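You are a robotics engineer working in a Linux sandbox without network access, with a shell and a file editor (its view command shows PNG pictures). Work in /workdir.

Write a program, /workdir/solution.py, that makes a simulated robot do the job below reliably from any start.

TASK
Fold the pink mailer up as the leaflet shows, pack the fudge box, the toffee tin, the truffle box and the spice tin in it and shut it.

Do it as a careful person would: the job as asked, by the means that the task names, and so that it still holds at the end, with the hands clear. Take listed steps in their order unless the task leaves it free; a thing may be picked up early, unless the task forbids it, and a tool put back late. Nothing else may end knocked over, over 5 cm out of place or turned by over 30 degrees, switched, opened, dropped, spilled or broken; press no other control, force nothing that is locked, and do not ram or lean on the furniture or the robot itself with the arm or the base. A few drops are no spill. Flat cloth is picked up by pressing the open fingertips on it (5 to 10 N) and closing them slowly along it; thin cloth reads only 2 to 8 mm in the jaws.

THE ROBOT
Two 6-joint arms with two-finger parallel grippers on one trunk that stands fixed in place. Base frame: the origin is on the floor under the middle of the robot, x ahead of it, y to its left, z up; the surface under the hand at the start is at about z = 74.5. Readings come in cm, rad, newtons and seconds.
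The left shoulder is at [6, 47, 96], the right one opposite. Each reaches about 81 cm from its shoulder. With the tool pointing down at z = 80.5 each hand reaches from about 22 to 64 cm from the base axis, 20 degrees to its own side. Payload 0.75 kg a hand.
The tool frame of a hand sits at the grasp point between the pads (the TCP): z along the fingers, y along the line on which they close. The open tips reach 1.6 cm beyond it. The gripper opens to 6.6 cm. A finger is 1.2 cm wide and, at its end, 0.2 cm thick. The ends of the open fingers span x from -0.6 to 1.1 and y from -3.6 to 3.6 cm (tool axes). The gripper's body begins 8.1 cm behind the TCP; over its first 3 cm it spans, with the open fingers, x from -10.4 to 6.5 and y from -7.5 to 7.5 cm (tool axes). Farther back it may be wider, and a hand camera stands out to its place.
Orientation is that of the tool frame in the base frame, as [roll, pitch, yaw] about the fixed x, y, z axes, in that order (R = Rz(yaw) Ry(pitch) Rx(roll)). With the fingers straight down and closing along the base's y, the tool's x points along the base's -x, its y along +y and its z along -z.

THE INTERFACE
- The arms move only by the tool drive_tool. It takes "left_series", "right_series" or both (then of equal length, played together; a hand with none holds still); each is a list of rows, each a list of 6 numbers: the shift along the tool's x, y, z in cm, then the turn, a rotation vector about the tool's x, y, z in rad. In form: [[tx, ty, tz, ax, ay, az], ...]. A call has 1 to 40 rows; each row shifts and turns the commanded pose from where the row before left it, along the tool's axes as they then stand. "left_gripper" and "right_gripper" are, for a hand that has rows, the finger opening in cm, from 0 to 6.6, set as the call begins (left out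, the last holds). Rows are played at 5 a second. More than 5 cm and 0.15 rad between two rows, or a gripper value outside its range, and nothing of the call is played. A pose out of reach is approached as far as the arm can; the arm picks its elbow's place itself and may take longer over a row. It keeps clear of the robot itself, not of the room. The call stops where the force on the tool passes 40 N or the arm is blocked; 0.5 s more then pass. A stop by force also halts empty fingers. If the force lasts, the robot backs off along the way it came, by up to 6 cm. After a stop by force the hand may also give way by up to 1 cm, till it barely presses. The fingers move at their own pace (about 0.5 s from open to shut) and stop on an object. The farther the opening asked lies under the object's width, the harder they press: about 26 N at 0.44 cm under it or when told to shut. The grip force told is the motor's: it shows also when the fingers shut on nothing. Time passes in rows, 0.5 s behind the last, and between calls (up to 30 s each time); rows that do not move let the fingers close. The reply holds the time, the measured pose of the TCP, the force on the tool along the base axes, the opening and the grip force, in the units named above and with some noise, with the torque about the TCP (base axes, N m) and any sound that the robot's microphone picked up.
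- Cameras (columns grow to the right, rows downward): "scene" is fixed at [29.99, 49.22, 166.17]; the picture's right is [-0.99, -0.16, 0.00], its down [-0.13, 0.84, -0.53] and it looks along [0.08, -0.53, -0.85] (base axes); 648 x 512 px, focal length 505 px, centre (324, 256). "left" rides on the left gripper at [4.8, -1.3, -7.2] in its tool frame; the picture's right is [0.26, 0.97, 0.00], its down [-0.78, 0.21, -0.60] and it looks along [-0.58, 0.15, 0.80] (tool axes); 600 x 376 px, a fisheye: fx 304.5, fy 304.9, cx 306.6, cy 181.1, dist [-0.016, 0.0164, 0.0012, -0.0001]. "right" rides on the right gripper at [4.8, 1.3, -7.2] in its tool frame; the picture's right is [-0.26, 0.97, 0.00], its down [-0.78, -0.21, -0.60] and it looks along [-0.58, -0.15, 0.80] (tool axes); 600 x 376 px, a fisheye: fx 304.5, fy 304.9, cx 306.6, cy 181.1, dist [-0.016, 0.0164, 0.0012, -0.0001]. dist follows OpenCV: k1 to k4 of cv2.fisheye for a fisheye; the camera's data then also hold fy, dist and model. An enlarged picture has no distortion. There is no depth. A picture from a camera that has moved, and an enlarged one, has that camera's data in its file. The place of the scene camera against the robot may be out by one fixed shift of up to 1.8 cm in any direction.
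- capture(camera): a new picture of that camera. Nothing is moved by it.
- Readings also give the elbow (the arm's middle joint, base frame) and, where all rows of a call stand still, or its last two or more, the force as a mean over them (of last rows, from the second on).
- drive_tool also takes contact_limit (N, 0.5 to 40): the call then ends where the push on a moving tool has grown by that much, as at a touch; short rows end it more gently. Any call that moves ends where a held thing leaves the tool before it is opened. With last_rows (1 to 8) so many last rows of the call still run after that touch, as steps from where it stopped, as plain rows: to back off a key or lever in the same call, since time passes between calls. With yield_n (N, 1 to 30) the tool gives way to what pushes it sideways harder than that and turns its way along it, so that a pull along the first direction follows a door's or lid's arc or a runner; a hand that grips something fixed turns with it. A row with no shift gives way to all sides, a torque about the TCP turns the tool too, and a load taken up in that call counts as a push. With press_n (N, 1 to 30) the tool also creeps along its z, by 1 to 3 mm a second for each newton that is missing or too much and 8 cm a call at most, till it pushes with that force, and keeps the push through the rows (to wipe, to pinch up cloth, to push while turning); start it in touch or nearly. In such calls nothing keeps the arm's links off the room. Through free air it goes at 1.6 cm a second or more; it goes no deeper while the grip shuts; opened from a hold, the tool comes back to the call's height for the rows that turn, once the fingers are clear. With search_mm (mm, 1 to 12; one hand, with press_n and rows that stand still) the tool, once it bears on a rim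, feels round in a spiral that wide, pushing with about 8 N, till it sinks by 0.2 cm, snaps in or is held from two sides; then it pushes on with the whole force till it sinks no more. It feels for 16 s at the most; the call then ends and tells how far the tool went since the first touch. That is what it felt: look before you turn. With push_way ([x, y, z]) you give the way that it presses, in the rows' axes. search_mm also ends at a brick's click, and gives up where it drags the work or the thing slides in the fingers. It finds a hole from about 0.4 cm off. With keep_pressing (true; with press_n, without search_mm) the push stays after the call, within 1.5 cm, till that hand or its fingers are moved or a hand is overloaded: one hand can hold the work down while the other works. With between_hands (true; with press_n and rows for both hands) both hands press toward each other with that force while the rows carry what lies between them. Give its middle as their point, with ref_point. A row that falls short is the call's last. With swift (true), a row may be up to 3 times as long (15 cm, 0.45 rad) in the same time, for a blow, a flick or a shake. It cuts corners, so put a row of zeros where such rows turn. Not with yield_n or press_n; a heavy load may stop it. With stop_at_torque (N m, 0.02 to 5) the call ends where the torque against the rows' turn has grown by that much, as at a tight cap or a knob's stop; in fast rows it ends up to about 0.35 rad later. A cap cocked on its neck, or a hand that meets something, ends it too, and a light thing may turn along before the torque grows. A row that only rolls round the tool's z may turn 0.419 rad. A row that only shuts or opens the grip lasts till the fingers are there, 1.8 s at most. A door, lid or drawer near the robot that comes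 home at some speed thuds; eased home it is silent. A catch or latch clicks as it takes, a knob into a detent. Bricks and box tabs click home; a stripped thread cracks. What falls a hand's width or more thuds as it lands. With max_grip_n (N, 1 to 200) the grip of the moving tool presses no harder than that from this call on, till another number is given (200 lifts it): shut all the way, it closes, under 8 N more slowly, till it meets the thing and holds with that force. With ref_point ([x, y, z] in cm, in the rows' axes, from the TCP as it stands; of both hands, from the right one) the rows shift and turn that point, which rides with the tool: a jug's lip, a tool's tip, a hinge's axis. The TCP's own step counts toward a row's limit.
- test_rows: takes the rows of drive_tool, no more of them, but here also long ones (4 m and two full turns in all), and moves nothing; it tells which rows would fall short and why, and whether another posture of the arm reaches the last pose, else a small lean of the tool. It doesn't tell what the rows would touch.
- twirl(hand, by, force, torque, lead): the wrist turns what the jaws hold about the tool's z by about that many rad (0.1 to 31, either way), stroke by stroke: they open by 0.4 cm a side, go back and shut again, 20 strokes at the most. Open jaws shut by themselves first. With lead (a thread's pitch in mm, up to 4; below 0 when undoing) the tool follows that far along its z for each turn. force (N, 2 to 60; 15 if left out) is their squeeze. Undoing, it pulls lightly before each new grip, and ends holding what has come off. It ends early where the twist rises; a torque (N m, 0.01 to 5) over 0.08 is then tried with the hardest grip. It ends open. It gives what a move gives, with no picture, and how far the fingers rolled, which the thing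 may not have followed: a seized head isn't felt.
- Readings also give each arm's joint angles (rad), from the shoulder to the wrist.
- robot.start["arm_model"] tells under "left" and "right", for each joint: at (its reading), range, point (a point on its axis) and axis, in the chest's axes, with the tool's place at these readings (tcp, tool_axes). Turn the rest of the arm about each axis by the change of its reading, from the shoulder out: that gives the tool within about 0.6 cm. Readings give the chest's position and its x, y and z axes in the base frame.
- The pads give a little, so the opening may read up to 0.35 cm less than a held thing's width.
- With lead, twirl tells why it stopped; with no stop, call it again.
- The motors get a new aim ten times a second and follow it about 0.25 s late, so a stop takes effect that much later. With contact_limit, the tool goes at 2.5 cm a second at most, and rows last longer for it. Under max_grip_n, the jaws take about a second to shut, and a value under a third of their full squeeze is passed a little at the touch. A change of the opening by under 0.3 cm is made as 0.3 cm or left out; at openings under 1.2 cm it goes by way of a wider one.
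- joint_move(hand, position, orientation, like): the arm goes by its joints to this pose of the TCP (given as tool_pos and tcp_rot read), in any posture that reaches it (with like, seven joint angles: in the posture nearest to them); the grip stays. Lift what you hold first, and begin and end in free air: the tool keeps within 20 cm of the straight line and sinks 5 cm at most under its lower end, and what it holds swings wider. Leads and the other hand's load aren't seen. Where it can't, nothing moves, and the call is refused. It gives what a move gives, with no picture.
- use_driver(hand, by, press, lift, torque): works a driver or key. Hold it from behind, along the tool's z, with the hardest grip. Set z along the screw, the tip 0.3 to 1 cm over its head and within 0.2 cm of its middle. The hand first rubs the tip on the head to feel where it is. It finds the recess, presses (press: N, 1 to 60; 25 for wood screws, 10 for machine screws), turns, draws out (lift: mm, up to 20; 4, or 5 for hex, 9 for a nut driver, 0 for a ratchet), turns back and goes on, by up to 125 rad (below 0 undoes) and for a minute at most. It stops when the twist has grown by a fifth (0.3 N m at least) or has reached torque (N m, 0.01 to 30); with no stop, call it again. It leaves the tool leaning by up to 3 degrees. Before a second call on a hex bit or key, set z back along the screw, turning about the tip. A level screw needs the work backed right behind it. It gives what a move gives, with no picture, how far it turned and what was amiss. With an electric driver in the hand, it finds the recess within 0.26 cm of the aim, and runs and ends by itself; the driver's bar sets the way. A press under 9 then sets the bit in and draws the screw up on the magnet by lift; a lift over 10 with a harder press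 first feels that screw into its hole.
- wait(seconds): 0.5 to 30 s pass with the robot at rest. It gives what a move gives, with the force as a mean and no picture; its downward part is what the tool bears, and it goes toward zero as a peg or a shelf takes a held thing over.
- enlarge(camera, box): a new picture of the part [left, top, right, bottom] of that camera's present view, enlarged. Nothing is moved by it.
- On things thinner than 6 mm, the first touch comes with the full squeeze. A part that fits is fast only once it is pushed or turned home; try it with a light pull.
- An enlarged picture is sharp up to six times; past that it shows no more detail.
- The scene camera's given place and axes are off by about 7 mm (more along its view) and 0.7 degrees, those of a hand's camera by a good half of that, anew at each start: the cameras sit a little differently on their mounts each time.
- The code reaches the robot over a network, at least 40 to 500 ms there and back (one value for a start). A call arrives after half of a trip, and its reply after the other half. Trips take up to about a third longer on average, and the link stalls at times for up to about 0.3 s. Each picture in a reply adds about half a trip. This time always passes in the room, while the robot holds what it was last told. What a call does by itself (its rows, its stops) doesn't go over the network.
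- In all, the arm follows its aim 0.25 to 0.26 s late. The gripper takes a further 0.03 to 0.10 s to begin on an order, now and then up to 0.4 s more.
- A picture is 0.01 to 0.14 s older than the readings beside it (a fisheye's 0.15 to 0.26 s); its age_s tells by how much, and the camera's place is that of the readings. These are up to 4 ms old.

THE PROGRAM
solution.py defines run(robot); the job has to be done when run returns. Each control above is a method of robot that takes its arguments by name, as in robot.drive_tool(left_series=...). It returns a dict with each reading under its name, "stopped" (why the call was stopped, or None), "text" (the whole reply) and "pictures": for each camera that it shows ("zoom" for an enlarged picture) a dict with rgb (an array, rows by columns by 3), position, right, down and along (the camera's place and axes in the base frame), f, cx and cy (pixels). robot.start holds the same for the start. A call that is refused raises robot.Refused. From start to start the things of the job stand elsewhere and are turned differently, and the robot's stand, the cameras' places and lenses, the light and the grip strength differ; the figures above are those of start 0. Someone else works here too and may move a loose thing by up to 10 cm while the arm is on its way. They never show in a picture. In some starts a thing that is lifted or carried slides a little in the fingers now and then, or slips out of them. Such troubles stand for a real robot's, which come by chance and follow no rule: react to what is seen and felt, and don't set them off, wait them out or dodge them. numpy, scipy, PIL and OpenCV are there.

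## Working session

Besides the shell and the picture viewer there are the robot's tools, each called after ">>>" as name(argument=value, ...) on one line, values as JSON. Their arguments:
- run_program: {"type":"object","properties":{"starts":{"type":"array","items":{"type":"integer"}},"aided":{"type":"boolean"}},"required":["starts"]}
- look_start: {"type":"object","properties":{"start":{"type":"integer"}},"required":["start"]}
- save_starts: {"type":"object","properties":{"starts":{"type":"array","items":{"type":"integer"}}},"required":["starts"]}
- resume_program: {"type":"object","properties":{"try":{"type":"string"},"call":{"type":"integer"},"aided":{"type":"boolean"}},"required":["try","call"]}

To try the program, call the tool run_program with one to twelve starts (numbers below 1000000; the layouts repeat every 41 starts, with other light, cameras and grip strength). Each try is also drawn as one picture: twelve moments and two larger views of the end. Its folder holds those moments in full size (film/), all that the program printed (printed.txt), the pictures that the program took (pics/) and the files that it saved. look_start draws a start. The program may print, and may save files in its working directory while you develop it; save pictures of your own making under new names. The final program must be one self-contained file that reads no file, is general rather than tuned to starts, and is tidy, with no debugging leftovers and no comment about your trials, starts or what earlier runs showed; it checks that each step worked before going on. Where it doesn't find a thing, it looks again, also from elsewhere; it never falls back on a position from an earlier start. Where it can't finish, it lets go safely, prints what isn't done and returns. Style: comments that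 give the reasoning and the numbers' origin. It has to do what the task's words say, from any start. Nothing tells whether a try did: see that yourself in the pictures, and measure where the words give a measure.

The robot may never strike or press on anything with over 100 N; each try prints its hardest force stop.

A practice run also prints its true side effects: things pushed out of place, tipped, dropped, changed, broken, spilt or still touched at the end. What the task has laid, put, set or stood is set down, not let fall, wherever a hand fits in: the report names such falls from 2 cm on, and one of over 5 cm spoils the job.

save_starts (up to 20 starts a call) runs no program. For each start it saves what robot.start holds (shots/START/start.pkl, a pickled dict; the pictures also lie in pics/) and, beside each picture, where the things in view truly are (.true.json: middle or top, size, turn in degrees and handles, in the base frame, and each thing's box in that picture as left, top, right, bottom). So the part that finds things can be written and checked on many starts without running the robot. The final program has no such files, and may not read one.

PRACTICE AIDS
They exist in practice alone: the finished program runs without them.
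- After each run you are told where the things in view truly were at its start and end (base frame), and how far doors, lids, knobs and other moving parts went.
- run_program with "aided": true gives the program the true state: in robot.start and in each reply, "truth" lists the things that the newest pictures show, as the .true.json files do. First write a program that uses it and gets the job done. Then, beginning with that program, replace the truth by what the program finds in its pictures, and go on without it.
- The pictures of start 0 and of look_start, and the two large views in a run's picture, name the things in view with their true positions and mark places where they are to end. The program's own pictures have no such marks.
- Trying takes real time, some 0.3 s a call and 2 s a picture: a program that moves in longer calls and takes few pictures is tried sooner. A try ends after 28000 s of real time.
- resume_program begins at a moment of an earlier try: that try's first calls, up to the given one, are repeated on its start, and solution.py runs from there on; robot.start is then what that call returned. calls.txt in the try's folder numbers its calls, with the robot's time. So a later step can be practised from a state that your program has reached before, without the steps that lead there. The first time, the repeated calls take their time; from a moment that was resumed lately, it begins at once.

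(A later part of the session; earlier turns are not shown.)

```bash
cd /workdir; cat dev/job.py
```

```text
from arm import *
def leans(s,tilts,azs,rolls): return np.array([lean(s,t,a,r) for r in rolls for t in tilts for a in azs])
def scoop(out,tilt,along,flip):
    """open hand whose outer finger stands lowest; out is the level direction to that finger"""
    out=unit(out); e=np.cross(Z,out); return rot(out,-along)@rot(e,tilt)@np.c_[-flip*np.cross(out,Z),flip*out,-Z]
BOX=np.array([[np.min(PANELS[n][3],0),np.max(PANELS[n][3],0)] for n in NAMES])
def card_gap(P,ang):
    """distance of points (mailer frame) from the nearest panel"""
    F=frames(ang); d=np.full(P.shape[:-1],99.)
    for n,(lo,hi) in zip(NAMES,BOX):
        R,t=F[n]; q=(P-t)@R; e=np.maximum(np.maximum(lo-q[...,:2],q[...,:2]-hi),0)
        if n[1:]=='WG': e[...,0]=np.maximum(e[...,0],.7*(np.abs(q[...,1])-q[...,0]+2.5))
        d=np.minimum(d,np.sqrt((e**2).sum(-1)+(q[...,2]-T/2)**2)-T/2)
    return d
def ball_gap(A,ra,B,rb):
    """A: (n, a, 3) against B: (b, 3)"""
    c=B.mean(0); A=(A-c).astype(np.float32); B=(B-c).astype(np.float32)
    d=np.sqrt(np.maximum((A**2).sum(-1)[...,None]+(B**2).sum(-1)-2*A@B.T,0)); return ((d-rb).min(-1)-ra).min(-1)
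def point(n,ang,P): R,t=frames(ang)[n]; return R@np.array(P,float)+t
class Job(Dev):
    held=None; split=[]
    def rate(s,h,P,Rs,ts,g,angs,bare=4.,sink=0):
        """P (n,k,3) tip points, Rs (n,k,3,3), ts (n,k,3); returns the room (cm) of each of the n ways, and its balls"""
        a=s.A[h]; R=s.M@Rs; Q=a.ik(s.O+P@s.M.T-np.einsum('nkij,nkj->nki',R,ts),R); n,k=Q.shape[:2]
        m=np.minimum(np.minimum(Q-LOW,HIGH-Q).min((1,2)),Q[...,2].min(1)-BEND-.15)
        if k>1: m=np.where(np.abs(np.diff(Q,axis=1)).max((1,2))<1.2,m,-1)
        B,r=arm_balls(a.s,Q.reshape(-1,6),g); B=B.reshape(n,k,len(r),3)+a.dp
        own=np.r_[hand_balls(a.s,g)[:,:3],np.full((6,3),99)]; near=(np.linalg.norm(own-ts[:,:,None],axis=3)<bare)*9.
        L=(B-s.O)@s.M
        card=np.min([(card_gap(L[:,min(i,k-1)],{**s.ang,**ang})-r+near[:,min(i,k-1)]).min(1) for i,ang in enumerate(angs)],0)
        fixed=(np.minimum(B[...,2]-74.5+(np.abs(own[:,2])<6)*9,np.hypot(np.maximum(B[...,0]-18.3,0),np.maximum(B[...,2]-81.4-sink,0)))-r).min((1,2))
        return np.c_[card+.8,fixed+.3,12*m],B.reshape(n,-1,3),np.tile(r,k)
    def plan(s,h,P,Rs,ts,g,angs,spots=None,bare=4.,cost=0,also=[],sink=0):
        """the way of holding the working hand, and the other hand's place, that leave the most room"""
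        Rs=np.asarray(Rs); Rs=Rs if Rs.ndim==4 else Rs[:,None]; n,k=len(Rs),np.shape(P)[-2]; o=OTHER[h]; b=s.A[o]
        P,Rs,ts=np.broadcast_to(P,(n,k,3)),np.broadcast_to(Rs,(n,k,3,3)),np.broadcast_to(ts,(n,k,3))
        parts,B,r=s.rate(h,P,Rs,ts,g,angs,bare,sink); room=parts.min(1); cost=np.broadcast_to(cost,n); soft=lambda d:-np.exp(-d/1.2)
        if spots is None: i=np.argmax(soft(parts).sum(1)-cost); print('  plan',i,parts[i]); return i,None
        H=[(p,t,az,ro) for p in spots for t,az in [(0,90)]+[(t,az) for t in(13,25,33,40) for az in range(10,200,30)] for ro in(0,-45,45,-90,90)]
        Hp=np.array([x[0] for x in H],float); HR=np.array([lean(b.s,*x[1:]) for x in H])
        hp,HB,hr=s.rate(o,Hp[:,None],HR[:,None],np.broadcast_to(tip(),(len(H),1,3)),0,list(angs)+also,2.2,2)
        hs=soft(hp).sum(1)-np.array([x[1] for x in H])*.002-np.repeat(np.arange(len(spots)),len(H)//len(spots))*.06
        if s.held and s.held[0]==o:
            hs+=.25*((np.abs(Hp-s.held[1]).max(1)<1e-6)&(np.abs(HR-s.held[2]).max((1,2))<1e-6))
        keep=np.flatnonzero(hp.min(1)>0); best=(-1e9,)
        for i in np.argsort(cost-soft(parts).sum(1))[:8]:
            d=ball_gap(HB[keep],hr,B[i],r)-.7; score=soft(parts[i]).sum()-cost[i]+hs[keep]+soft(d); j=score.argmax()
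            if score[j]>best[0]: best=(score[j],i,keep[j],d[j])
        _,i,j,d=best; print('  plan',i,parts[i],'hold',H[j],hp[j],f'{d:.1f}')
        return i,(Hp[j],HR[j])
    def clear(s,h):
        """the hand goes up and to its own side"""
        a=s.A[h]
        if s.held and s.held[0]==h: s.rise(h); s.held=None
        s.travel(h,(np.array([33,a.s*27,92.]),DOWN))
    def hold(s,h,spot,F=20):
        if s.held and s.held[0]==h and np.allclose(s.held[1],spot[0]) and np.allclose(s.held[2],spot[1]): return
        if s.held: s.rise(s.held[0]); s.held=None
        a,o=s.A[h],s.A[OTHER[h]]; q=a.ik(*s.at(spot[0]+1.5*Z,spot[1],tip()))
        if s.gaps(h,q,0,cKDTree([[0,0,0]]))[0]<s.gaps(h,q,0,cKDTree([[0,0,0]]),False)[0]-.01 or o.pose()[0][1]*o.s<8: s.clear(o.name)
        s.press({h:spot},F); s.held=(h,*spot)
    def follow(s,h,P,Rs,t,step=1.5,grip=None,**kw):
        k=len(P); Rs=np.broadcast_to(Rs,(k,3,3)); t=np.broadcast_to(t,(k,3))
        return s.stroke(h,[s.at(p,R,x) for p,R,x in zip(P,Rs,t)],step,grip,**kw)
    def lift(s,h,edges,out,span,spots,angs,height):
        """raises a flat panel by its edge"""
        a=s.A[h]; out=np.array(out,float); G=6.6
        ways=[(np.array(E,float),al,f,tl,y) for E in edges for f in(1,-1) for al in(-10,10,-16,16) for tl,y in((13,10),)]
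        Rs=np.array([rot(Z,y*np.sign(al))@scoop(out,tl,al,f) for _,al,f,tl,y in ways])
        corner=lambda i,g:tip(ways[i][2],g)-.5*np.sign(Rs[i][2,0])*X
        P=np.array([[E+out*.9+Z*3,E+out*.9,E-out*1.6+Z*height] for E,*_ in ways]); ts=np.array([[corner(i,g) for g in(G,G,3.6)] for i in range(len(ways))])
        i,spot=s.plan(h,P,Rs,ts,G,[{},{},angs],spots,cost=[abs(w[1])*.01+(w[3]<13)*.06+(w[4]>12)*.03 for w in ways],bare=7.2,sink=1.3); E,al,f=ways[i][:3]; R=Rs[i]; t=ts[i,0]; print('  lift',ways[i])
        if spot: s.hold(OTHER[h],spot)
        s.edge(h,E,out,span,R,f,height)
    def edge(s,h,E,out,span,R,f,height,N=4.5,shift=1.1,quiet=False):
        a=s.A[h]; corner=lambda g:tip(f,g)-.5*np.sign(np.round(R[2,0],2))*X; t=corner(6.6)
        s.travel(h,s.at(E+out*.9+Z*3,R,t),6.6); s.follow(h,[E+out*.7+.7*Z],R,t,1); band=(a.qc-a.q)[1]
        tell=lambda tag:s.peek(f'{tag} {a.open}',h,corner(a.open))
        at=lambda q:(lambda p,Q:s.M.T@(p+Q@t))(*a.pose(q)); J=np.array([at(a.q+1e-4*e)-at(a.q) for e in np.eye(6)])*1e4; e=np.eye(6)
        s.play({h:a.qc+np.outer(np.linspace(.25,1,4),e[1])*(s.where(h,t)[2]+.9)/-J[1,2]},raw=True)
        p,Q=a.pose(); q=a.ik(p-s.M@out*shift,Q); s.play({h:np.array([(q+a.q)/2,q])+e[1]*(band+.010)},{h:1.6},raw=True,hold=3,max_grip_n=N)
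        lag=a.qc-a.q; lag[1]=band+.007; s.play({h:(a.q+lag)[None]},raw=True,hold=0); tell('in'); lag=a.qc-a.q; lag[1]=-.025
        p,Q=a.pose(); arc=[a.ik(p+s.M@(Z*z-out*(span-np.sqrt(span**2-z*z))),Q) for z in np.linspace(0,height,int(height/.35)+1)]
        Q=np.array([a.q+lag+e[1]*.015]+[q+lag for q in arc])
        for q in np.split(Q,s.split): s.play({h:q},raw=True,hold=0); tell('up')
        p,Q=a.pose(); s.play({h:a.line([(p+s.M@(out*1.5+Z*1.5),Q)],1)},{h:6.6},max_grip_n=200,hold=0)
        if not quiet: tell('off')
    def peek(s,tag,h,t,w=70):
        a=s.A[h]; c=s.robot.start.get('pictures',{}).get(h) or pickle.load(open('/workdir/shots/5/start.pkl','rb'))['pictures'][h]
        c=dict(c,position=np.array([4.8,-1.3*a.s,-7.2]),right=[.26*a.s,.97,0],down=[-.78,.21*a.s,-.6],along=[-.58,.15*a.s,.8]); x,y=project(c,t)[0]
        s.truth=s.robot.enlarge(camera=h,box=[int(max(0,x-1.4*w)),int(max(0,y-w)),int(min(600,x+1.4*w)),int(min(376,y+w))]).get('truth'); O,M=s.O,s.M; s.absorb(); s.O,s.M=O,M; seen={short(t['name']) for t in s.truth or []}
        print(tag,((a.q-a.qc)*1e3).astype(int),s.where(h,t),a.F.round(),s.angs(seen))
    def raise_lid(b,h):
        a=b.A[h]; s=a.s; n='LR'[s<0]+'WG'; g=2.4; spots=[(0,-3*s,.3),(3,-3*s,.3),(3,-7*s,.3),(-3.5,-7*s,.3)]
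        b.lift(h,[(17.6,13.05*s,0)],(0,s,0),4.9,[(17.6,-s*v,.3) for v in(-3,0,3,6)]+[(14,-3*s,.3)],{n:40},3.2)
        B=(15,30,45,60); W=lambda x:point(n,{'BW':x,n:45},(18,10.3*s,.15))
        P=np.array([(18,15.5*s,3),(18,14.6*s,.4),(18,11.6*s,.35),W(0)]+[W(x) for x in B]); t=np.array([tip(s,g)]*3+[tip()]*5)
        angs=[{},{},{n:20},{n:45}]+[{'BW':x,n:45} for x in B]
        Rs=np.array([[rot(Y,-x)@lean(s,45,90,0)@rot(Y,y) for x in(0,0,0,0)+B] for y in(0,-10,10)])
        i,spot=b.plan(h,P,Rs,t,g,angs,spots,bare=6,cost=[0,.2,.2]); R=Rs[i]
        b.hold(OTHER[h],spot); b.travel(h,b.at(P[0],R[0],t[0]),g)
        b.follow(h,P[1:4],R[1:4],t[1:4],.8); b.peek('under',h,tip())
        b.play({h:a.qd[None]},{h:0}); b.peek(f'pinch {a.open}',h,tip())
        b.follow(h,P[4:],R[4:],t[4:],1.5); b.peek('up',h,tip())
        b.follow(h,P[[6,5]],R[[6,5]],t[4],1.5); b.play({h:a.qd[None]},{h:4}); p,Q=a.pose(); b.stroke(h,[(p-6*Q[:,2],Q)],2); b.look('off',P=(12,0,4),rad=9)
    def sweep_lid(b,h):
        a=b.A[h]; s=a.s; t=tip(s,6.6); lid=b.ang['LID']; B=(8,20,35,55,75,90,103)
        L=lambda x,l,w,v=6.2:point('LID',{'BW':x,'LID':l},(22.5,v*s,w))
        P=np.array([(23,11*s,3.5),(23,10*s,.45),(22.7,6.6*s,.45)]+[L(x,lid+min(x,9),-1.1) for x in B]); angs=[{}]*3+[{'BW':x,'LID':lid+min(x,14)} for x in B]
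        Rs=np.array([[rot(Z,s*y)@rot(Y,-min(k*x+lid*(x>0),top))@lean(s,min(45+x,62),90,0) for x in(0,0,0)+B] for y in(0,10,20) for k,top in((.6,58),(.5,45))])
        i,spot=b.plan(h,P,Rs,t,6.6,angs,[b.held[1],(-3.5,-7*s,.3),(3,-12*s,.3),(2,-17.5*s,.3)],bare=7,cost=np.arange(6)*.05); R=Rs[i]
        b.hold(OTHER[h],spot); b.travel(h,b.at(P[0],R[0],t),6.6); b.follow(h,P[1:3],R[1],t,.9); b.look('under',h,t,P=(14,0,2),rad=6)
        b.follow(h,P[3:],R[3:],t,2.5); b.look('up',h,t,P=(6,0,4),rad=6)
        b.follow(h,[L(75,lid,-1.5),L(45,lid,-3),L(45,lid,-3,18)],R[[-3,-4,-4]],t,2.5); b.look('off',P=(7,0,3),rad=4)
    def settle(b,goal):
        if b.held: b.rise(b.held[0]); b.held=None
        for h in SIDES: b.clear(h)
        spots={h:(np.array([1,17.5*s,.3]),b.M.T@DOWN) for h,s in SIDES.items()}; b.press(spots,10); t=tip(); Q={}
        w=turn_vec(b.M.T)[2]; d=goal-b.O; k=int(max(np.linalg.norm(d)/.8,abs(w)/.04))+2
        for h,a in b.A.items():
            p,R=a.pose(); Q[h]=np.array([loaded(a.s,a.ik(b.O+f*d+spin(2,f*w)@(p-b.O),spin(2,f*w)@R)[None],-10*Z+3*unit(d),t)[0] for f in np.linspace(0,1,k)])
        b.play(Q); b.rise(*SIDES); b.look('settled',P=(7,0,3),rad=6)
    def front_wall(b,h):
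        a=b.A[h]; s=a.s; n='LR'[s<0]+'FE'; g=5; spots=[(1,-3*s,.3),(3,-3*s,.3),(3,-7*s,.3),(-3.5,-7*s,.3)]
        if b.ang[n]<15: b.lift(h,[(-8.3,14.23*s,0)],(0,s,0),5.23,spots,{n:40},3.2)
        B=(15,30,46); W=lambda x:point(n,{'FW':x,n:47},(-8.6,11.5*s,.15))
        P=np.array([(-8.6,18.5*s,2.5),(-8.6,17.6*s,.55),(-8.6,12.6*s,.55),W(0)]+[W(x) for x in B]); t=np.array([tip(s,g)]*3+[tip()]*4)
        angs=[{},{},{n:20},{n:45}]+[{'FW':x,n:45} for x in B]
        ys=(0,-10,10,-20,20,-30,30); Rs=np.array([[rot(Y,x)@lean(s,43,90,0)@rot(Y,y)@rot(Z,f) for x in(0,0,0,0)+B] for f in(0,) for y in ys])
        i,spot=b.plan(h,P,Rs,t,g,angs,[b.held[1]]+spots,bare=6,cost=np.abs(ys)*.01); R=Rs[i]
        b.hold(OTHER[h],spot); b.travel(h,b.at(P[0],R[0],t[0]),g)
        b.follow(h,P[1:3],R[1:3],t[1:3],1.); b.peek('under',h,t[0])
        b.follow(h,P[3:4],R[3:4],t[3:4],.7,grip=0); b.peek(f'pinch {a.open}',h,tip())
        b.follow(h,P[4:],R[4:],t[4:],1.); b.peek('up',h,tip())
        b.follow(h,P[[5]],R[[5]],t[4],1.5); b.play({h:a.qd[None]},{h:3}); p,Q=a.pose(); b.stroke(h,[(p-6*Q[:,2],Q)],2); b.look('off',P=(-8,8*s,2),rad=6)
    def over_front(b,h,top=147):
        a=b.A[h]; s=a.s; fw=b.ang['FW']; assert fw>10; g=6.6; v=4.5*s
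        edge=lambda x:point('FW',{'FW':x},(-11.48,v,0)); d=min(1.7,edge(fw)[2]-.4); low=lambda x:edge(x)+d*np.array([.22,0,-.97])+.25*X
        K=[x for x in(fw,)+tuple(range(25,140,12))+(top,) if x==fw or x>fw+5]
        P=[low(fw)+[-1.3,0,2],low(fw)-1.2*X]+[low(x) if x<77 else point('FW',{'FW':x},(-9.9,v,0)) for x in K]
        angs=[{},{}]+[{'FW':x} for x in K]
        ways=[(f,al,tl) for f in(1,-1) for al in(0,-10,10,-20,20,-30,30) for tl in(13,7)]
        Rs=np.array([[scoop(-X,tl,al,f)]*len(P) for f,al,tl in ways]); ts=np.array([[tip(f,g)]*len(P) for f,al,tl in ways])
        i,spot=b.plan(h,np.array(P),Rs,ts,g,angs,[(3,-3*s,.3),(3,-7*s,.3)],bare=7.2,cost=[.1*(w[2]<10) for w in ways]); R=Rs[i,0]; t=ts[i,0]; print(ways[i])
        b.hold(OTHER[h],spot); b.travel(h,b.at(P[0],R,t),g)
        for j in range(1,len(P),3):
            b.follow(h,P[j:j+3],R,t,1.,hold=0); b.peek(angs[j:j+3][-1],h,t)
        b.follow(h,[point('FW',{'FW':x},(-9.9,v,-.8)) for x in(120,95,70)]+[(-9.5,v,8)],R,t,2); b.peek('off',h,t); b.robot.wait(seconds=3); b.look('later',P=(-6,0,3),rad=5)
    def push(b,h,P,Rs,angs,spots,g=0,ts=tip(),step=1.5,peeks=(),names=None,**kw):
        P=np.array(P,float); i,spot=b.plan(h,P,Rs,ts,g,angs,spots,**kw); R=np.broadcast_to(np.asarray(Rs)[i],(len(P),3,3)); t=np.broadcast_to(ts,(len(Rs),len(P),3))[i]
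        if names: print('  way',names[i])
        if spot: b.hold(OTHER[h],spot)
        assert not b.r['stopped']; b.travel(h,b.at(P[0],R[0],t[0]),g); j=1
        for k in list(peeks)+[len(P)-1]:
            assert b.follow(h,P[j:k+1],R[j:k+1],t[j:k+1],step); j=k+1
            b.ang.update({n:float(x) for n,x in angs[k].items()}); b.look(f'{k} {[int(x) for x in angs[k].values()]}',h,t[k],P=P[k]*[1,.7,.7],rad=8,keep=k<len(P)-1)
    def over_back(b,h):
        s=b.A[h].s; bw,lid=b.ang['BW'],b.ang['LID']
        K=[(bw,lid,21.5,16,-4.5,62),(bw,lid,21.5,5.5,-4,62),(bw+4,lid+3,21,5.5,-.5,62),(55,22,21,5.5,-.5,62),(70,24,21,5.5,-.5,62),(85,24,21,5.5,-.5,62),(100,22,21,5.5,-.5,62),
           (115,20,19,3,-.3,40),(130,15,16,3,-.3,40),(145,5,12,3,-.3,40),(160,0,10.3,3,-.3,40),(172,0,10.3,3,-.3,40)]+[(x,0,10.3,5.5,-.3,40) for x in(150,125,100,80,68)]+[(68,0,10.3,20,-3,45)]
        P=[point('LID',{'BW':x,'LID':l},(u,v*s,w)) for x,l,u,v,w,_ in K]; angs=[{'BW':min(max(x,85*(i>11)),145),'LID':l if i<10 else lid} for i,(x,l,*_) in enumerate(K)]
        ways=[(az,az2,ro) for az in(90,100,110) for az2 in(100,115,130) for ro in(0,)]
        Rs=[[lean(s,k[5],az if k[5]>50 else az2,ro) for k in K] for az,az2,ro in ways]
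        b.push(h,P,Rs,angs,[(2,-17.5*s,.3),(0,-13*s,.3)],step=2,peeks=(6,9,10,11),names=ways,bare=6)
    def fold_ear(b,h,e,top=165,spots=0):
        s=b.A[h].s; n='LR'[s<0]+e; d=1 if e=='BE' else -1; e0=b.ang[n]
        K=[(e0,3.2,8,-2),(e0,3.2,4,-1.6)]+[(x,np.interp(x,[20,100],[3,1.7]),np.interp(x,[60,110],[3.8,4.3]),-.2) for x in np.linspace(e0+5,top,9)]+[(x,2,4.3,-.2) for x in(130,100,70)]+[(60,4,8,-1.5)]
        P=[point(n,{**b.ang,n:x},(d*(5.65+r),s*(9+l),w)) for x,r,l,w in K]; angs=[{n:max(k[0],85*(i>10))} for i,k in enumerate(K)]
        ways=[(tl,az,az2,ro) for tl in(52,40,30) for az in(90,105) for az2 in(90,70,50) for ro in(0,90,-90)]
        Rs=[[lean(s,tl,90+d*(np.interp(k[0],[30,150],[az,az2])-90),ro) for k in K] for tl,az,az2,ro in ways]
        b.push(h,P,Rs,angs,[(0,-3*s,.3),(0,-7*s,.3),(2,-13*s,.3)] if spots==0 else spots,step=1.2,peeks=(6,10),names=ways,bare=4)
    def side_up(b,h):
        s=b.A[h].s; n='LR'[s<0]
        b.lift(h,[(0,21.35*s,0)],(0,s,0),9,[(0,-3*s,.3),(0,0,.3),(0,3*s,.3)],{n+'OW':20,n+'WT':10,n+'IW':10},5.)
        b.look('side',P=(0,12*s,2),rad=7)
    def grab_front(b,h,F=12):
        a=b.A[h]; s=a.s; v=4.5*s; top=point('FW',b.ang,(-11.5,v,0)); u=min(top[0]+2,-5.65)
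        ways=[(tl,ro) for tl in(15,25,35) for ro in(90,-90)]; Rs=np.array([lean(s,tl,90,ro) for tl,ro in ways])
        P=np.array([[np.array([u,v,1.6])-R[:,2]*6,(u,v,1.6),(-5.65,v,1.6)] for R in Rs])
        i,_=b.plan(h,P,Rs,tip(),6.6,[{},{},{}],bare=9,cost=[abs(w[0]-25)*.02 for w in ways]); print(ways[i]); R=Rs[i]
        if b.held: b.rise(b.held[0]); b.held=None
        b.travel(h,b.at(P[i,0],R,tip()),6.6); b.follow(h,P[i,1:2],R,tip(),1.5); b.follow(h,P[i,2:],R,tip(),.6,grip=0,hold=3)
        b.ang['FW']=90; b.look(f'pinch {a.open}',h,tip(),P=(-4,0,3),rad=8)
        b.play({h:loaded(s,a.q[None],-F*Z,tip())}); b.look(f'pressed {a.open}',h,tip(),P=(-4,0,3),rad=8)
    def roll(b,h,g=5.4):
        a=b.A[h]; s=a.s; n='LR'[s<0]
        K=np.array([(24,2.5,40),(23.5,.6,40),(20.5,.6,40),(19,1.6,40),(17.5,4,40),(15,7,40),(12,8.6,40),
           (10,9,40),(7.5,8.6,38),(5.6,7.2,32),(5.2,5.6,22),(5.6,4,12),(6.1,2.8,3),(8.95-g/2,2,0)])
        P=np.c_[0*K[:,0],K[:,0]*s,K[:,1]]; R=np.array([lean(s,x) for x in K[:,2]]); t=np.array([tip()]*7+[tip(-s,g)]*7)
        tell=lambda k:b.look(f'{k} {a.open}',h,t[k],P=(0,9*s,4),rad=7,keep=True)
        b.travel(h,b.at(P[0],R[0],t[0]),0); j=1
        for k in(4,6,8,9,10,11,13):
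            assert b.follow(h,P[j:k+1],R[j:k+1],t[j:k+1],1.,grip=g if j>6 else None); j=k+1; tell(k)
        b.play({h:a.qd[None]},{h:0},hold=4); tell(k)
        b.play({h:a.qd[None]},{h:4},hold=2); tell(k); b.rise(h,by=8); b.look('off',P=(0,9*s,4),rad=7)
    def thread(b,h,P,Rs,ts,gs,angs,bare=4.,cost=0,stiff=3.,sink=0):
        """for each way point one of the n ways, so that the hand keeps room and turns little"""
        a=b.A[h]; n,k=np.shape(Rs)[:2]; P,ts,gs=np.broadcast_to(P,(n,k,3)),np.broadcast_to(ts,(n,k,3)),np.broadcast_to(gs,k); Rs=np.asarray(Rs)
        o=b.A[OTHER[h]]; OB,ro=arm_balls(o.s,o.q,o.g); rated=[b.rate(h,P[:,j:j+1],Rs[:,j:j+1],ts[:,j:j+1],gs[j],angs[j:j+1],bare,sink) for j in range(k)]
        parts=np.array([np.c_[p,ball_gap(B,r,OB[0]+o.dp,ro)-.7] for p,B,r in rated]); C=np.exp(-parts/1.2).sum(2)+cost
        R=b.M@Rs; Q=a.ik(b.O+P@b.M.T-np.einsum('nkij,nkj->nki',R,ts),R); best=C[0]; back=[]
        for j in range(1,k):
            D=best[:,None]+stiff*((Q[:,None,j-1]-Q[None,:,j])**2).sum(2); back.append(D.argmin(0)); best=D.min(0)+C[j]
        I=[best.argmin()]
        for B in back[::-1]: I.insert(0,B[I[0]])
        J=np.arange(k); print('  thread',parts[J,I].min(0)); return I,P[I,J],Rs[I,J],ts[I,J]
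    def turn(b,h,goal,to):
        """pinches the front wall and turns the mailer"""
        a=b.A[h]; s=a.s; best=(-9,); yaw=np.degrees(turn_vec(b.M)[2]); f=np.linspace(0,1,31); d0=(to-yaw)%360
        top=point('FW',b.ang,(-11.5,0,0)); u=min(top[0]+2,-5.65)
        for d in(d0,d0-360):
          for ro in(90,-90):
            for v in(-4,4):
                P=np.array([-5.65,v,2]); R=lean(1,0,90,ro); F=[(b.O+x*(np.r_[goal,74.5]-b.O),rot(Z,yaw+x*d)) for x in f]
                Q=np.array([a.ik(O+M@(P-R@tip()),M@R) for O,M in F]); m=margin(Q); print(int(d),ro,v,round(m,2),end='; ')
                if m>best[0]: best=(m,R,Q,F[-1],P)
        _,R,Q,F,P=best; P0=np.r_[u,P[1:]]
        b.travel(h,b.at(P0-6*R[:,2],R,tip()),6.6); b.follow(h,[P0],R,tip(),1.5); b.follow(h,[P],R,tip(),.6,grip=0,hold=3)
        b.play({h:Q}); b.O,b.M=F; b.let_go(h); b.look(f'turned',P=(0,0,3),rad=14)
    def slide(b,h,d):
        p,R=b.A[h].pose(); b.stroke(h,[(p+d,R)],1.); b.O=b.O+d
    def raise_side(b,h,s):
        K=np.array([(24,2.5,40),(23.5,.6,40),(20.5,.6,40),(19,1.6,40),(17.5,4,40),(15,7,40),(12.5,8.4,40),(11,8.6,40),(15,9,40),(19,9,40)])
        P=np.c_[0*K[:,0],K[:,0]*s,K[:,1]]; R=np.array([lean(s,x) for x in K[:,2]]); t=tip()
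        b.travel(h,b.at(P[0],R[0],t),0); j=1
        for k in(5,7,9):
            assert b.follow(h,P[j:k+1],R[j:k+1],t,1.); j=k+1; b.look(f'{k}',h,t,P=(0,12*s,4),rad=9,keep=k<9)
    def let_go(b,h,g=6.6,by=8):
        a=b.A[h]; b.play({h:a.q[None]},{h:g}); p,Q=a.pose(); b.stroke(h,[(p-by*Q[:,2],Q)],2)
    def back(b,h,y=0):
        a=b.A[h]; s=a.s; v=-6*s; top=point('FW',b.ang,(-11.5,v,0)); u=min(top[0]+2,-5.65); P=np.array([-5.65,v,2.2]); best=(-9,)
        yaw=np.degrees(turn_vec(b.M)[2])%360
        for ro in(90,-90):
            R=lean(-s,35,90,ro); F=[(b.O+x*(np.array([23.15,y,74.5])-b.O),rot(Z,yaw+min(1,2*x)*(180-yaw))) for x in np.linspace(0,1,16)]
            Q=np.array([a.ik(O+M@(P-R@tip()),M@R) for O,M in F]); m=margin(Q); print(ro,round(m,2),(R@[-1,0,0]),end='; ')
            if m>.1 and R[2,0]>best[0]: best=(R[2,0],R,Q,F[-1])
        _,R,Q,F=best
        b.travel(h,b.at(np.array([u,v,2.2])-6*R[:,2],R,tip()),6.6); b.follow(h,[(u,v,2.2)],R,tip(),1.5); b.follow(h,[P],R,tip(),.6,grip=0,hold=3); b.ang['FW']=90
        b.play({h:Q}); b.O,b.M=F; b.ang['BW']=90
        for k in range(2): b.play({h:loaded(s,a.q[None],-10*X-4*Z,tip())},hold=2)
        b.look(f'pressed {a.open}',h,tip(),P=(0,0,3),rad=12)
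    def die(b,h,s):
        a=b.A[h]; n='LR'[s<0]
        K=np.array([(20,4,55,6.6,0),(16,3.5,58,6.6,0),(12.8,3.4,58,6.6,0),(10.9,3.9,57,6.6,2),(9.5,4.3,50,6.6,4),(9.5,4.3,38,3.6,4),(9.55,4.1,22,2.7,4),(9.55,3.4,8,1.9,2),(9.55,2.6,0,1.2,0)])
        C=[(53,20,5),(65,20,5),(85,25,10),(90,30,15),(90,35,25),(90,50,40),(90,65,65),(90,80,80),(90,88,88)]; angs=[{n+'OW':c[0],n+'WT':c[1],n+'IW':c[2]} for c in C]
        ways=[(f,al,u) for f in(0,180) for al in range(0,41,5) for u in(-.5,)]
        P=np.array([np.c_[0*K[:,0]+u,K[:,0]*s,K[:,1]] for f,al,u in ways]); Rs=np.array([[rot(X,-s*x)@rot(Y,-al)@DOWN@rot(Z,f) for x in K[:,2]] for f,al,u in ways])
        ts=np.array([[tip(s if f==0 else -s,x) for x in K[:,3]] for f,al,u in ways])
        I,P,R,t=b.thread(h,P,Rs,ts,K[:,3],angs,bare=9.5); print([ways[i][:2] for i in I])
        tell=lambda k:b.look(f'{k} {a.open}',h,t[k],P=(0,9*s,4),rad=7,keep=True)
        b.travel(h,b.at(P[0],R[0],t[0]),6.6); j=1; last=b.at(P[0],R[0],t[0]); F0=0
        for k in(4,5,6,7,8):
            Q=[]
            for i in range(j,k+1):
                q=a.line([b.at(P[i],R[i],t[i])],1.,last); last=b.at(P[i],R[i],t[i]); Q+=list(loaded(a.s,q,np.outer(np.linspace(K[i-1,4],K[i,4],len(q)+1)[1:],-s*b.M[:,1]),t[i]))
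            assert b.play({h:np.array(Q)},{h:K[k,3]}); j=k+1; tell(k)
        b.play({h:a.qd[None]},{h:0},hold=4); tell(k)
        b.play({h:a.qd[None]},{h:4},hold=2); tell(k); p,Q=a.pose(); b.stroke(h,[(p-8*Q[:,2],Q)],2); b.look('off',P=(0,9*s,4),rad=7)
    def grab_side(b,h,s,u=-1.5,al=35):
        a=b.A[h]; R=rot(Y,-al)@DOWN@rot(Z,180); P=np.array([u,9*s,3.4])
        if margin(a.ik(*b.at(P,R,tip())))<.1: R=rot(Y,-al)@DOWN
        b.travel(h,b.at(P-6*R[:,2],R,tip()),4); b.follow(h,[P],R,tip(),1.5); b.play({h:a.qd[None]},{h:0},hold=3)
        b.play({h:loaded(a.s,a.q[None],-6*Z,tip())}); b.look(f'side {a.open}',h,tip(),P=(0,0,3),rad=12)
    def roll2(b,h,s,first=0,fs=(0,180),als=range(-10,41,5)):
        a=b.A[h]; n='LR'[s<0]; g=3.7
        # inner tip v, w, tilt, opening, load, OW, WT, IW
        K=np.array([(23.5,3,30,0,0,5,8,2),(23,.55,30,0,0,5,8,2),(20.3,.55,30,0,0,5,8,2),(19,1.7,32,0,0,10,12,4),(17.5,4,38,0,0,18,25,10),(15,7,42,0,0,25,40,15),(12.5,8.4,45,0,1,45,40,15),(10,8.6,45,0,2,70,35,12),
          (10,8.6,45,g,2,70,35,12),(8,8.3,45,g,3,90,35,12),(6.8,7.3,44,g,4,90,50,15),(6.2,5.9,30,g,4,90,75,20),(5.8,4.5,14,g,3,90,90,30),(5.7,3.3,3,g,2,90,90,45),(6.4,2.8,0,3,1,90,90,55),(6.4,.9,0,3,1,90,90,65),(8.4,1.2,0,1,0,90,88,88)])
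        if first: K[first,:2]=(11,7.7); K[:first]=K[first]; K[:first,0]+=5; K[:first,1]=7.3
        angs=[{n+'OW':c[5],n+'WT':c[6],n+'IW':c[7]} for c in K]
        ways=[(f,al,u) for f in fs for al in als for u in(1.6,)]
        P=np.array([np.c_[0*K[:,0]+u,K[:,0]*s,K[:,1]] for f,al,u in ways]); Rs=np.array([[rot(X,-s*x)@rot(Y,-al)@DOWN@rot(Z,f) for x in K[:,2]] for f,al,u in ways])
        ts=np.array([[tip(-s if f==0 else s,x) for x in K[:,3]] for f,al,u in ways])
        I,P,R,t=b.thread(h,P,Rs,ts,K[:,3],angs,bare=9.5); print([ways[i][:2] for i in I])
        tell=lambda k:b.peek(f'{k}',h,t[k],w=200)
        b.travel(h,b.at(P[0],R[0],t[0]),K[0,3]); j=1; last=b.at(P[0],R[0],t[0])
        for k in(5,7,9,11,13,14,15,16)[2*bool(first):]:
            Q=[]
            for i in range(j,k+1):
                q=a.line([b.at(P[i],R[i],t[i])],1.,last); last=b.at(P[i],R[i],t[i]); Q+=list(loaded(a.s,q,np.outer(np.linspace(K[i-1,4],K[i,4],len(q)+1)[1:],-s*b.M[:,1]),t[i]))
            assert b.play({h:np.array(Q)},{h:K[k,3]}); j=k+1; tell(k)
        b.play({h:a.qd[None]},{h:0},hold=4); tell(k); print(a.open)
        b.play({h:a.q[None]},{h:4},hold=2); tell(k); p,Q=a.pose(); b.stroke(h,[(p-8*Q[:,2],Q)],2); b.look('off',P=(0,9*s,4),rad=7)
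    def wing(b,sd,om,lam,be=10,tl=0,back=0,r=7.4,l=2.8):
        F=frames({'BW':89,'LID':lam,'LR'[sd<0]+'WG':om})['LR'[sd<0]+'WG']
        z=-np.array([np.cos(np.radians(be)),sd*np.sin(np.radians(be)),0]); R=rot(np.cross(z,Z),tl)@axes(z,y=-sd*Z)
        return b.at(F[0]@(np.array([11.5+r,sd*(8.15+l),.15])-back*z)+F[1],F[0]@R,tip())
    def wings(b):
        lam=b.ang['LID']; om={h:b.ang['LR'[s<0]+'WG'] for h,s in SIDES.items()}
        for h,s in SIDES.items(): b.travel(h,b.wing(s,om[h],lam,back=5),3)
        go=lambda f,xs,**k:b.play({h:b.A[h].ik(*map(np.array,zip(*[f(h,s,x) for x in xs]))) for h,s in SIDES.items()},**k)
        go(lambda h,s,x:b.wing(s,om[h],lam,back=x),(4,3,2,1,0)); b.play({h:a.qd[None] for h,a in b.A.items()},{h:0 for h in SIDES},hold=2)
        tell=lambda tag:b.look(f"{tag} {[a.open for a in b.A.values()]} {b.A['left'].F.round()}",'right',tip(),P=(2,0,9),rad=14,keep=True)
        tell('pinch'); go(lambda h,s,x:b.wing(s,om[h]+x*(97-om[h]),lam,tl=10*x*x),np.linspace(0,1,15)[1:]); tell('folded')
        go(lambda h,s,x:b.wing(s,97,x,tl=10),np.linspace(lam,35,7)[1:]); tell(35)
        go(lambda h,s,x:b.wing(s,97-(x-35)*.2,x,tl=10),np.linspace(35,58,7)[1:]); tell(58)
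        b.play({h:a.q[None] for h,a in b.A.items()},{h:1.5 for h in SIDES},hold=1); tell('open')
        go(lambda h,s,x:b.wing(s,92,52,tl=10,back=x),(1,3,5,8,11)); tell('off')
    def flap(b,sd,ta,lam,back=0,be=-10,d=3.,v=6.6):
        F=frames({'BW':89,'LID':lam,'TF':ta})['TF']
        z=-np.array([np.sin(np.radians(be)),sd*np.cos(np.radians(be)),0]); R=axes(z,y=sd*Z)
        return b.at(F[0]@(np.array([22.42+d,sd*v,.15])-back*z)+F[1],F[0]@R,tip())
    def pack(b,h,name,P,al,tl,width,round_):
        a=b.A[h]; s=a.s; t=tip(); b.zoom(np.array([37,38*s,76.]),14); it=[x for x in b.truth if x['name']==name][0]; c=np.array(it['centre']); best=(-9,)
        for yaw in(np.arange(0,360,20) if round_ else it['yaw']+np.array([0,180])):
            R=rot(Z,yaw)@rot(Y,-al)@DOWN@rot(Z,180); p=np.r_[c[:2],76.1]-R@t; q=a.ik(p,R); m=min(margin(q),.5)-.05*np.abs(q-a.q).sum()
            if m>best[0]: best=(m,p,R,yaw)
        m,p,R,yaw=best; print(name,it['yaw'],yaw,m)
        b.travel(h,(p+6*Z,R),6.6); b.stroke(h,[(p,R)],1.5); b.play({h:a.qd[None]},{h:0},hold=5,max_grip_n=8); print('  grip',a.open,b.r[h+'_gripper_force'])
        b.stroke(h,[(p+8*Z,R)],2); R=rot(X,s*tl)@rot(Y,-al)@DOWN@rot(Z,180); P=np.array([*P,1.1+np.sin(np.radians(tl))*width/2])
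        b.travel(h,b.at(P+[-1.5,0,7.5],R,t)); b.follow(h,[P+[0,0,2.5],P],R,t,1.); b.peek('down',h,t,300)
        b.play({h:a.qd[None]},{h:width+.6},hold=2); p,Q=a.pose(); b.stroke(h,[(p-2*Q[:,2]+Z,Q),(p-6*Q[:,2]+3*Z,Q)],1.5,max_grip_n=200); b.peek('off',h,t,300)
        print([(x['name'],b.M.T@(np.array(x['centre'])-b.O),x['yaw'],x.get('tilt')) for x in b.truth if 'mailer' not in x['name']]); b.absorb(); print(b.info)
    def wings2(b,top=68,k=dict(r=8.1,l=2.1,be=12)):
        lam=b.ang['LID']; om={h:b.ang['LR'[s<0]+'WG'] for h,s in SIDES.items()}; W=lambda *a,**x:b.wing(*a,**x,**k)
        for h,s in SIDES.items(): b.travel(h,W(s,om[h],lam,back=5),3)
        go=lambda f,xs,**k:b.play({h:b.A[h].ik(*map(np.array,zip(*[f(h,s,x) for x in xs]))) for h,s in SIDES.items()},**k)
        go(lambda h,s,x:W(s,om[h],lam,back=x),(4,3,2,1,0)); b.play({h:a.qd[None] for h,a in b.A.items()},{h:0 for h in SIDES},hold=2)
        tell=lambda tag,keep=True:b.look(f"{tag} {[a.open for a in b.A.values()]} {b.A['left'].F.round()}",'right',tip(),P=(2,0,9),rad=14,keep=keep)
        tell('pinch'); go(lambda h,s,x:W(s,om[h]+x*(96-om[h]),lam,tl=10*x*x),np.linspace(0,1,15)[1:]); tell('folded')
        go(lambda h,s,x:W(s,np.interp(x,[35,58],[96,91]),x,tl=10),np.linspace(lam,top,16)[1:]); tell(top)
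        go(lambda h,s,x:W(s,88,x,tl=10),np.linspace(top,37,8)[1:]); tell(37)
        go(lambda h,s,x:W(s,88,37,tl=10),(0,0),grip={h:2.5 for h in SIDES}); tell('open')
        go(lambda h,s,x:W(s,88,37,tl=10,back=x),(1,3,5,8,11)); tell('off',False)
    def wall_hold(b,h,F=14):
        s=b.A[h].s; P=np.array([-2.,9.1*s,6.15]); ways=[(t,az,ro) for t in(25,32,40) for az in(70,90,110,130) for ro in(90,-90,45,-45,0)]
        Rs=np.array([lean(s,*w) for w in ways]); i,_=b.plan(h,P[None],Rs,tip(),0,[{},{'LID':52,'TF':50},{'LID':70,'TF':110}],bare=3.5,cost=[w[0]*.01+(abs(w[2])<90)*.1 for w in ways]); print(ways[i])
        b.press({h:(P,Rs[i])},F); b.peek('held',h,tip(),200)
    def tuck(b,h,k=dict(be=-20,d=2.3,v=6.3)):
        a=b.A[h]; s=a.s; t=tip(); lam=b.ang['LID']
        def tell(tag,keep=True): b.look(f'{tag} {a.open} {a.F.round()}',P=(0,0,8),rad=13,keep=keep)
        b.travel(h,b.flap(s,0,lam,5,**k),6); b.stroke(h,[b.flap(s,0,lam,**k)],1.2); b.stroke(h,[b.flap(s,0,lam+4,**k)],.6,grip=0,hold=2)
        tell('pinch')
        for K in([(5,48),(30,52),(60,52)],[(85,52),(100,52)],[(116,52)],[(116,62)],[(110,70)]):
            b.stroke(h,[b.flap(s,*x,**k) for x in K],1.); tell(K[-1])
        b.peek('in',h,t,300)
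        b.play({h:a.q[None]},{h:2.5}); tell('open'); p,Q=a.pose(); b.stroke(h,[(p-5*Q[:,2],Q)],1.5); tell('off',False)
    def shut(b,h):
        a=b.A[h]; s=a.s; t=tip(); R=lean(s,20); on=lambda l,w:b.at(point('LID',{'BW':89,'LID':l},(20,2*s,-w)),R,t)
        def tell(tag,keep=True): b.look(f'{tag} {a.open} {a.F.round()}',P=(0,0,8),rad=13,keep=keep)
        b.travel(h,on(62,3.5),0); b.stroke(h,[on(l,.1) for l in(68,78,90)],1.); tell('down'); b.play({h:loaded(s,a.q[None],-10*Z,t)}); tell('pressed'); b.rise(h,by=6); tell('end',False)
```

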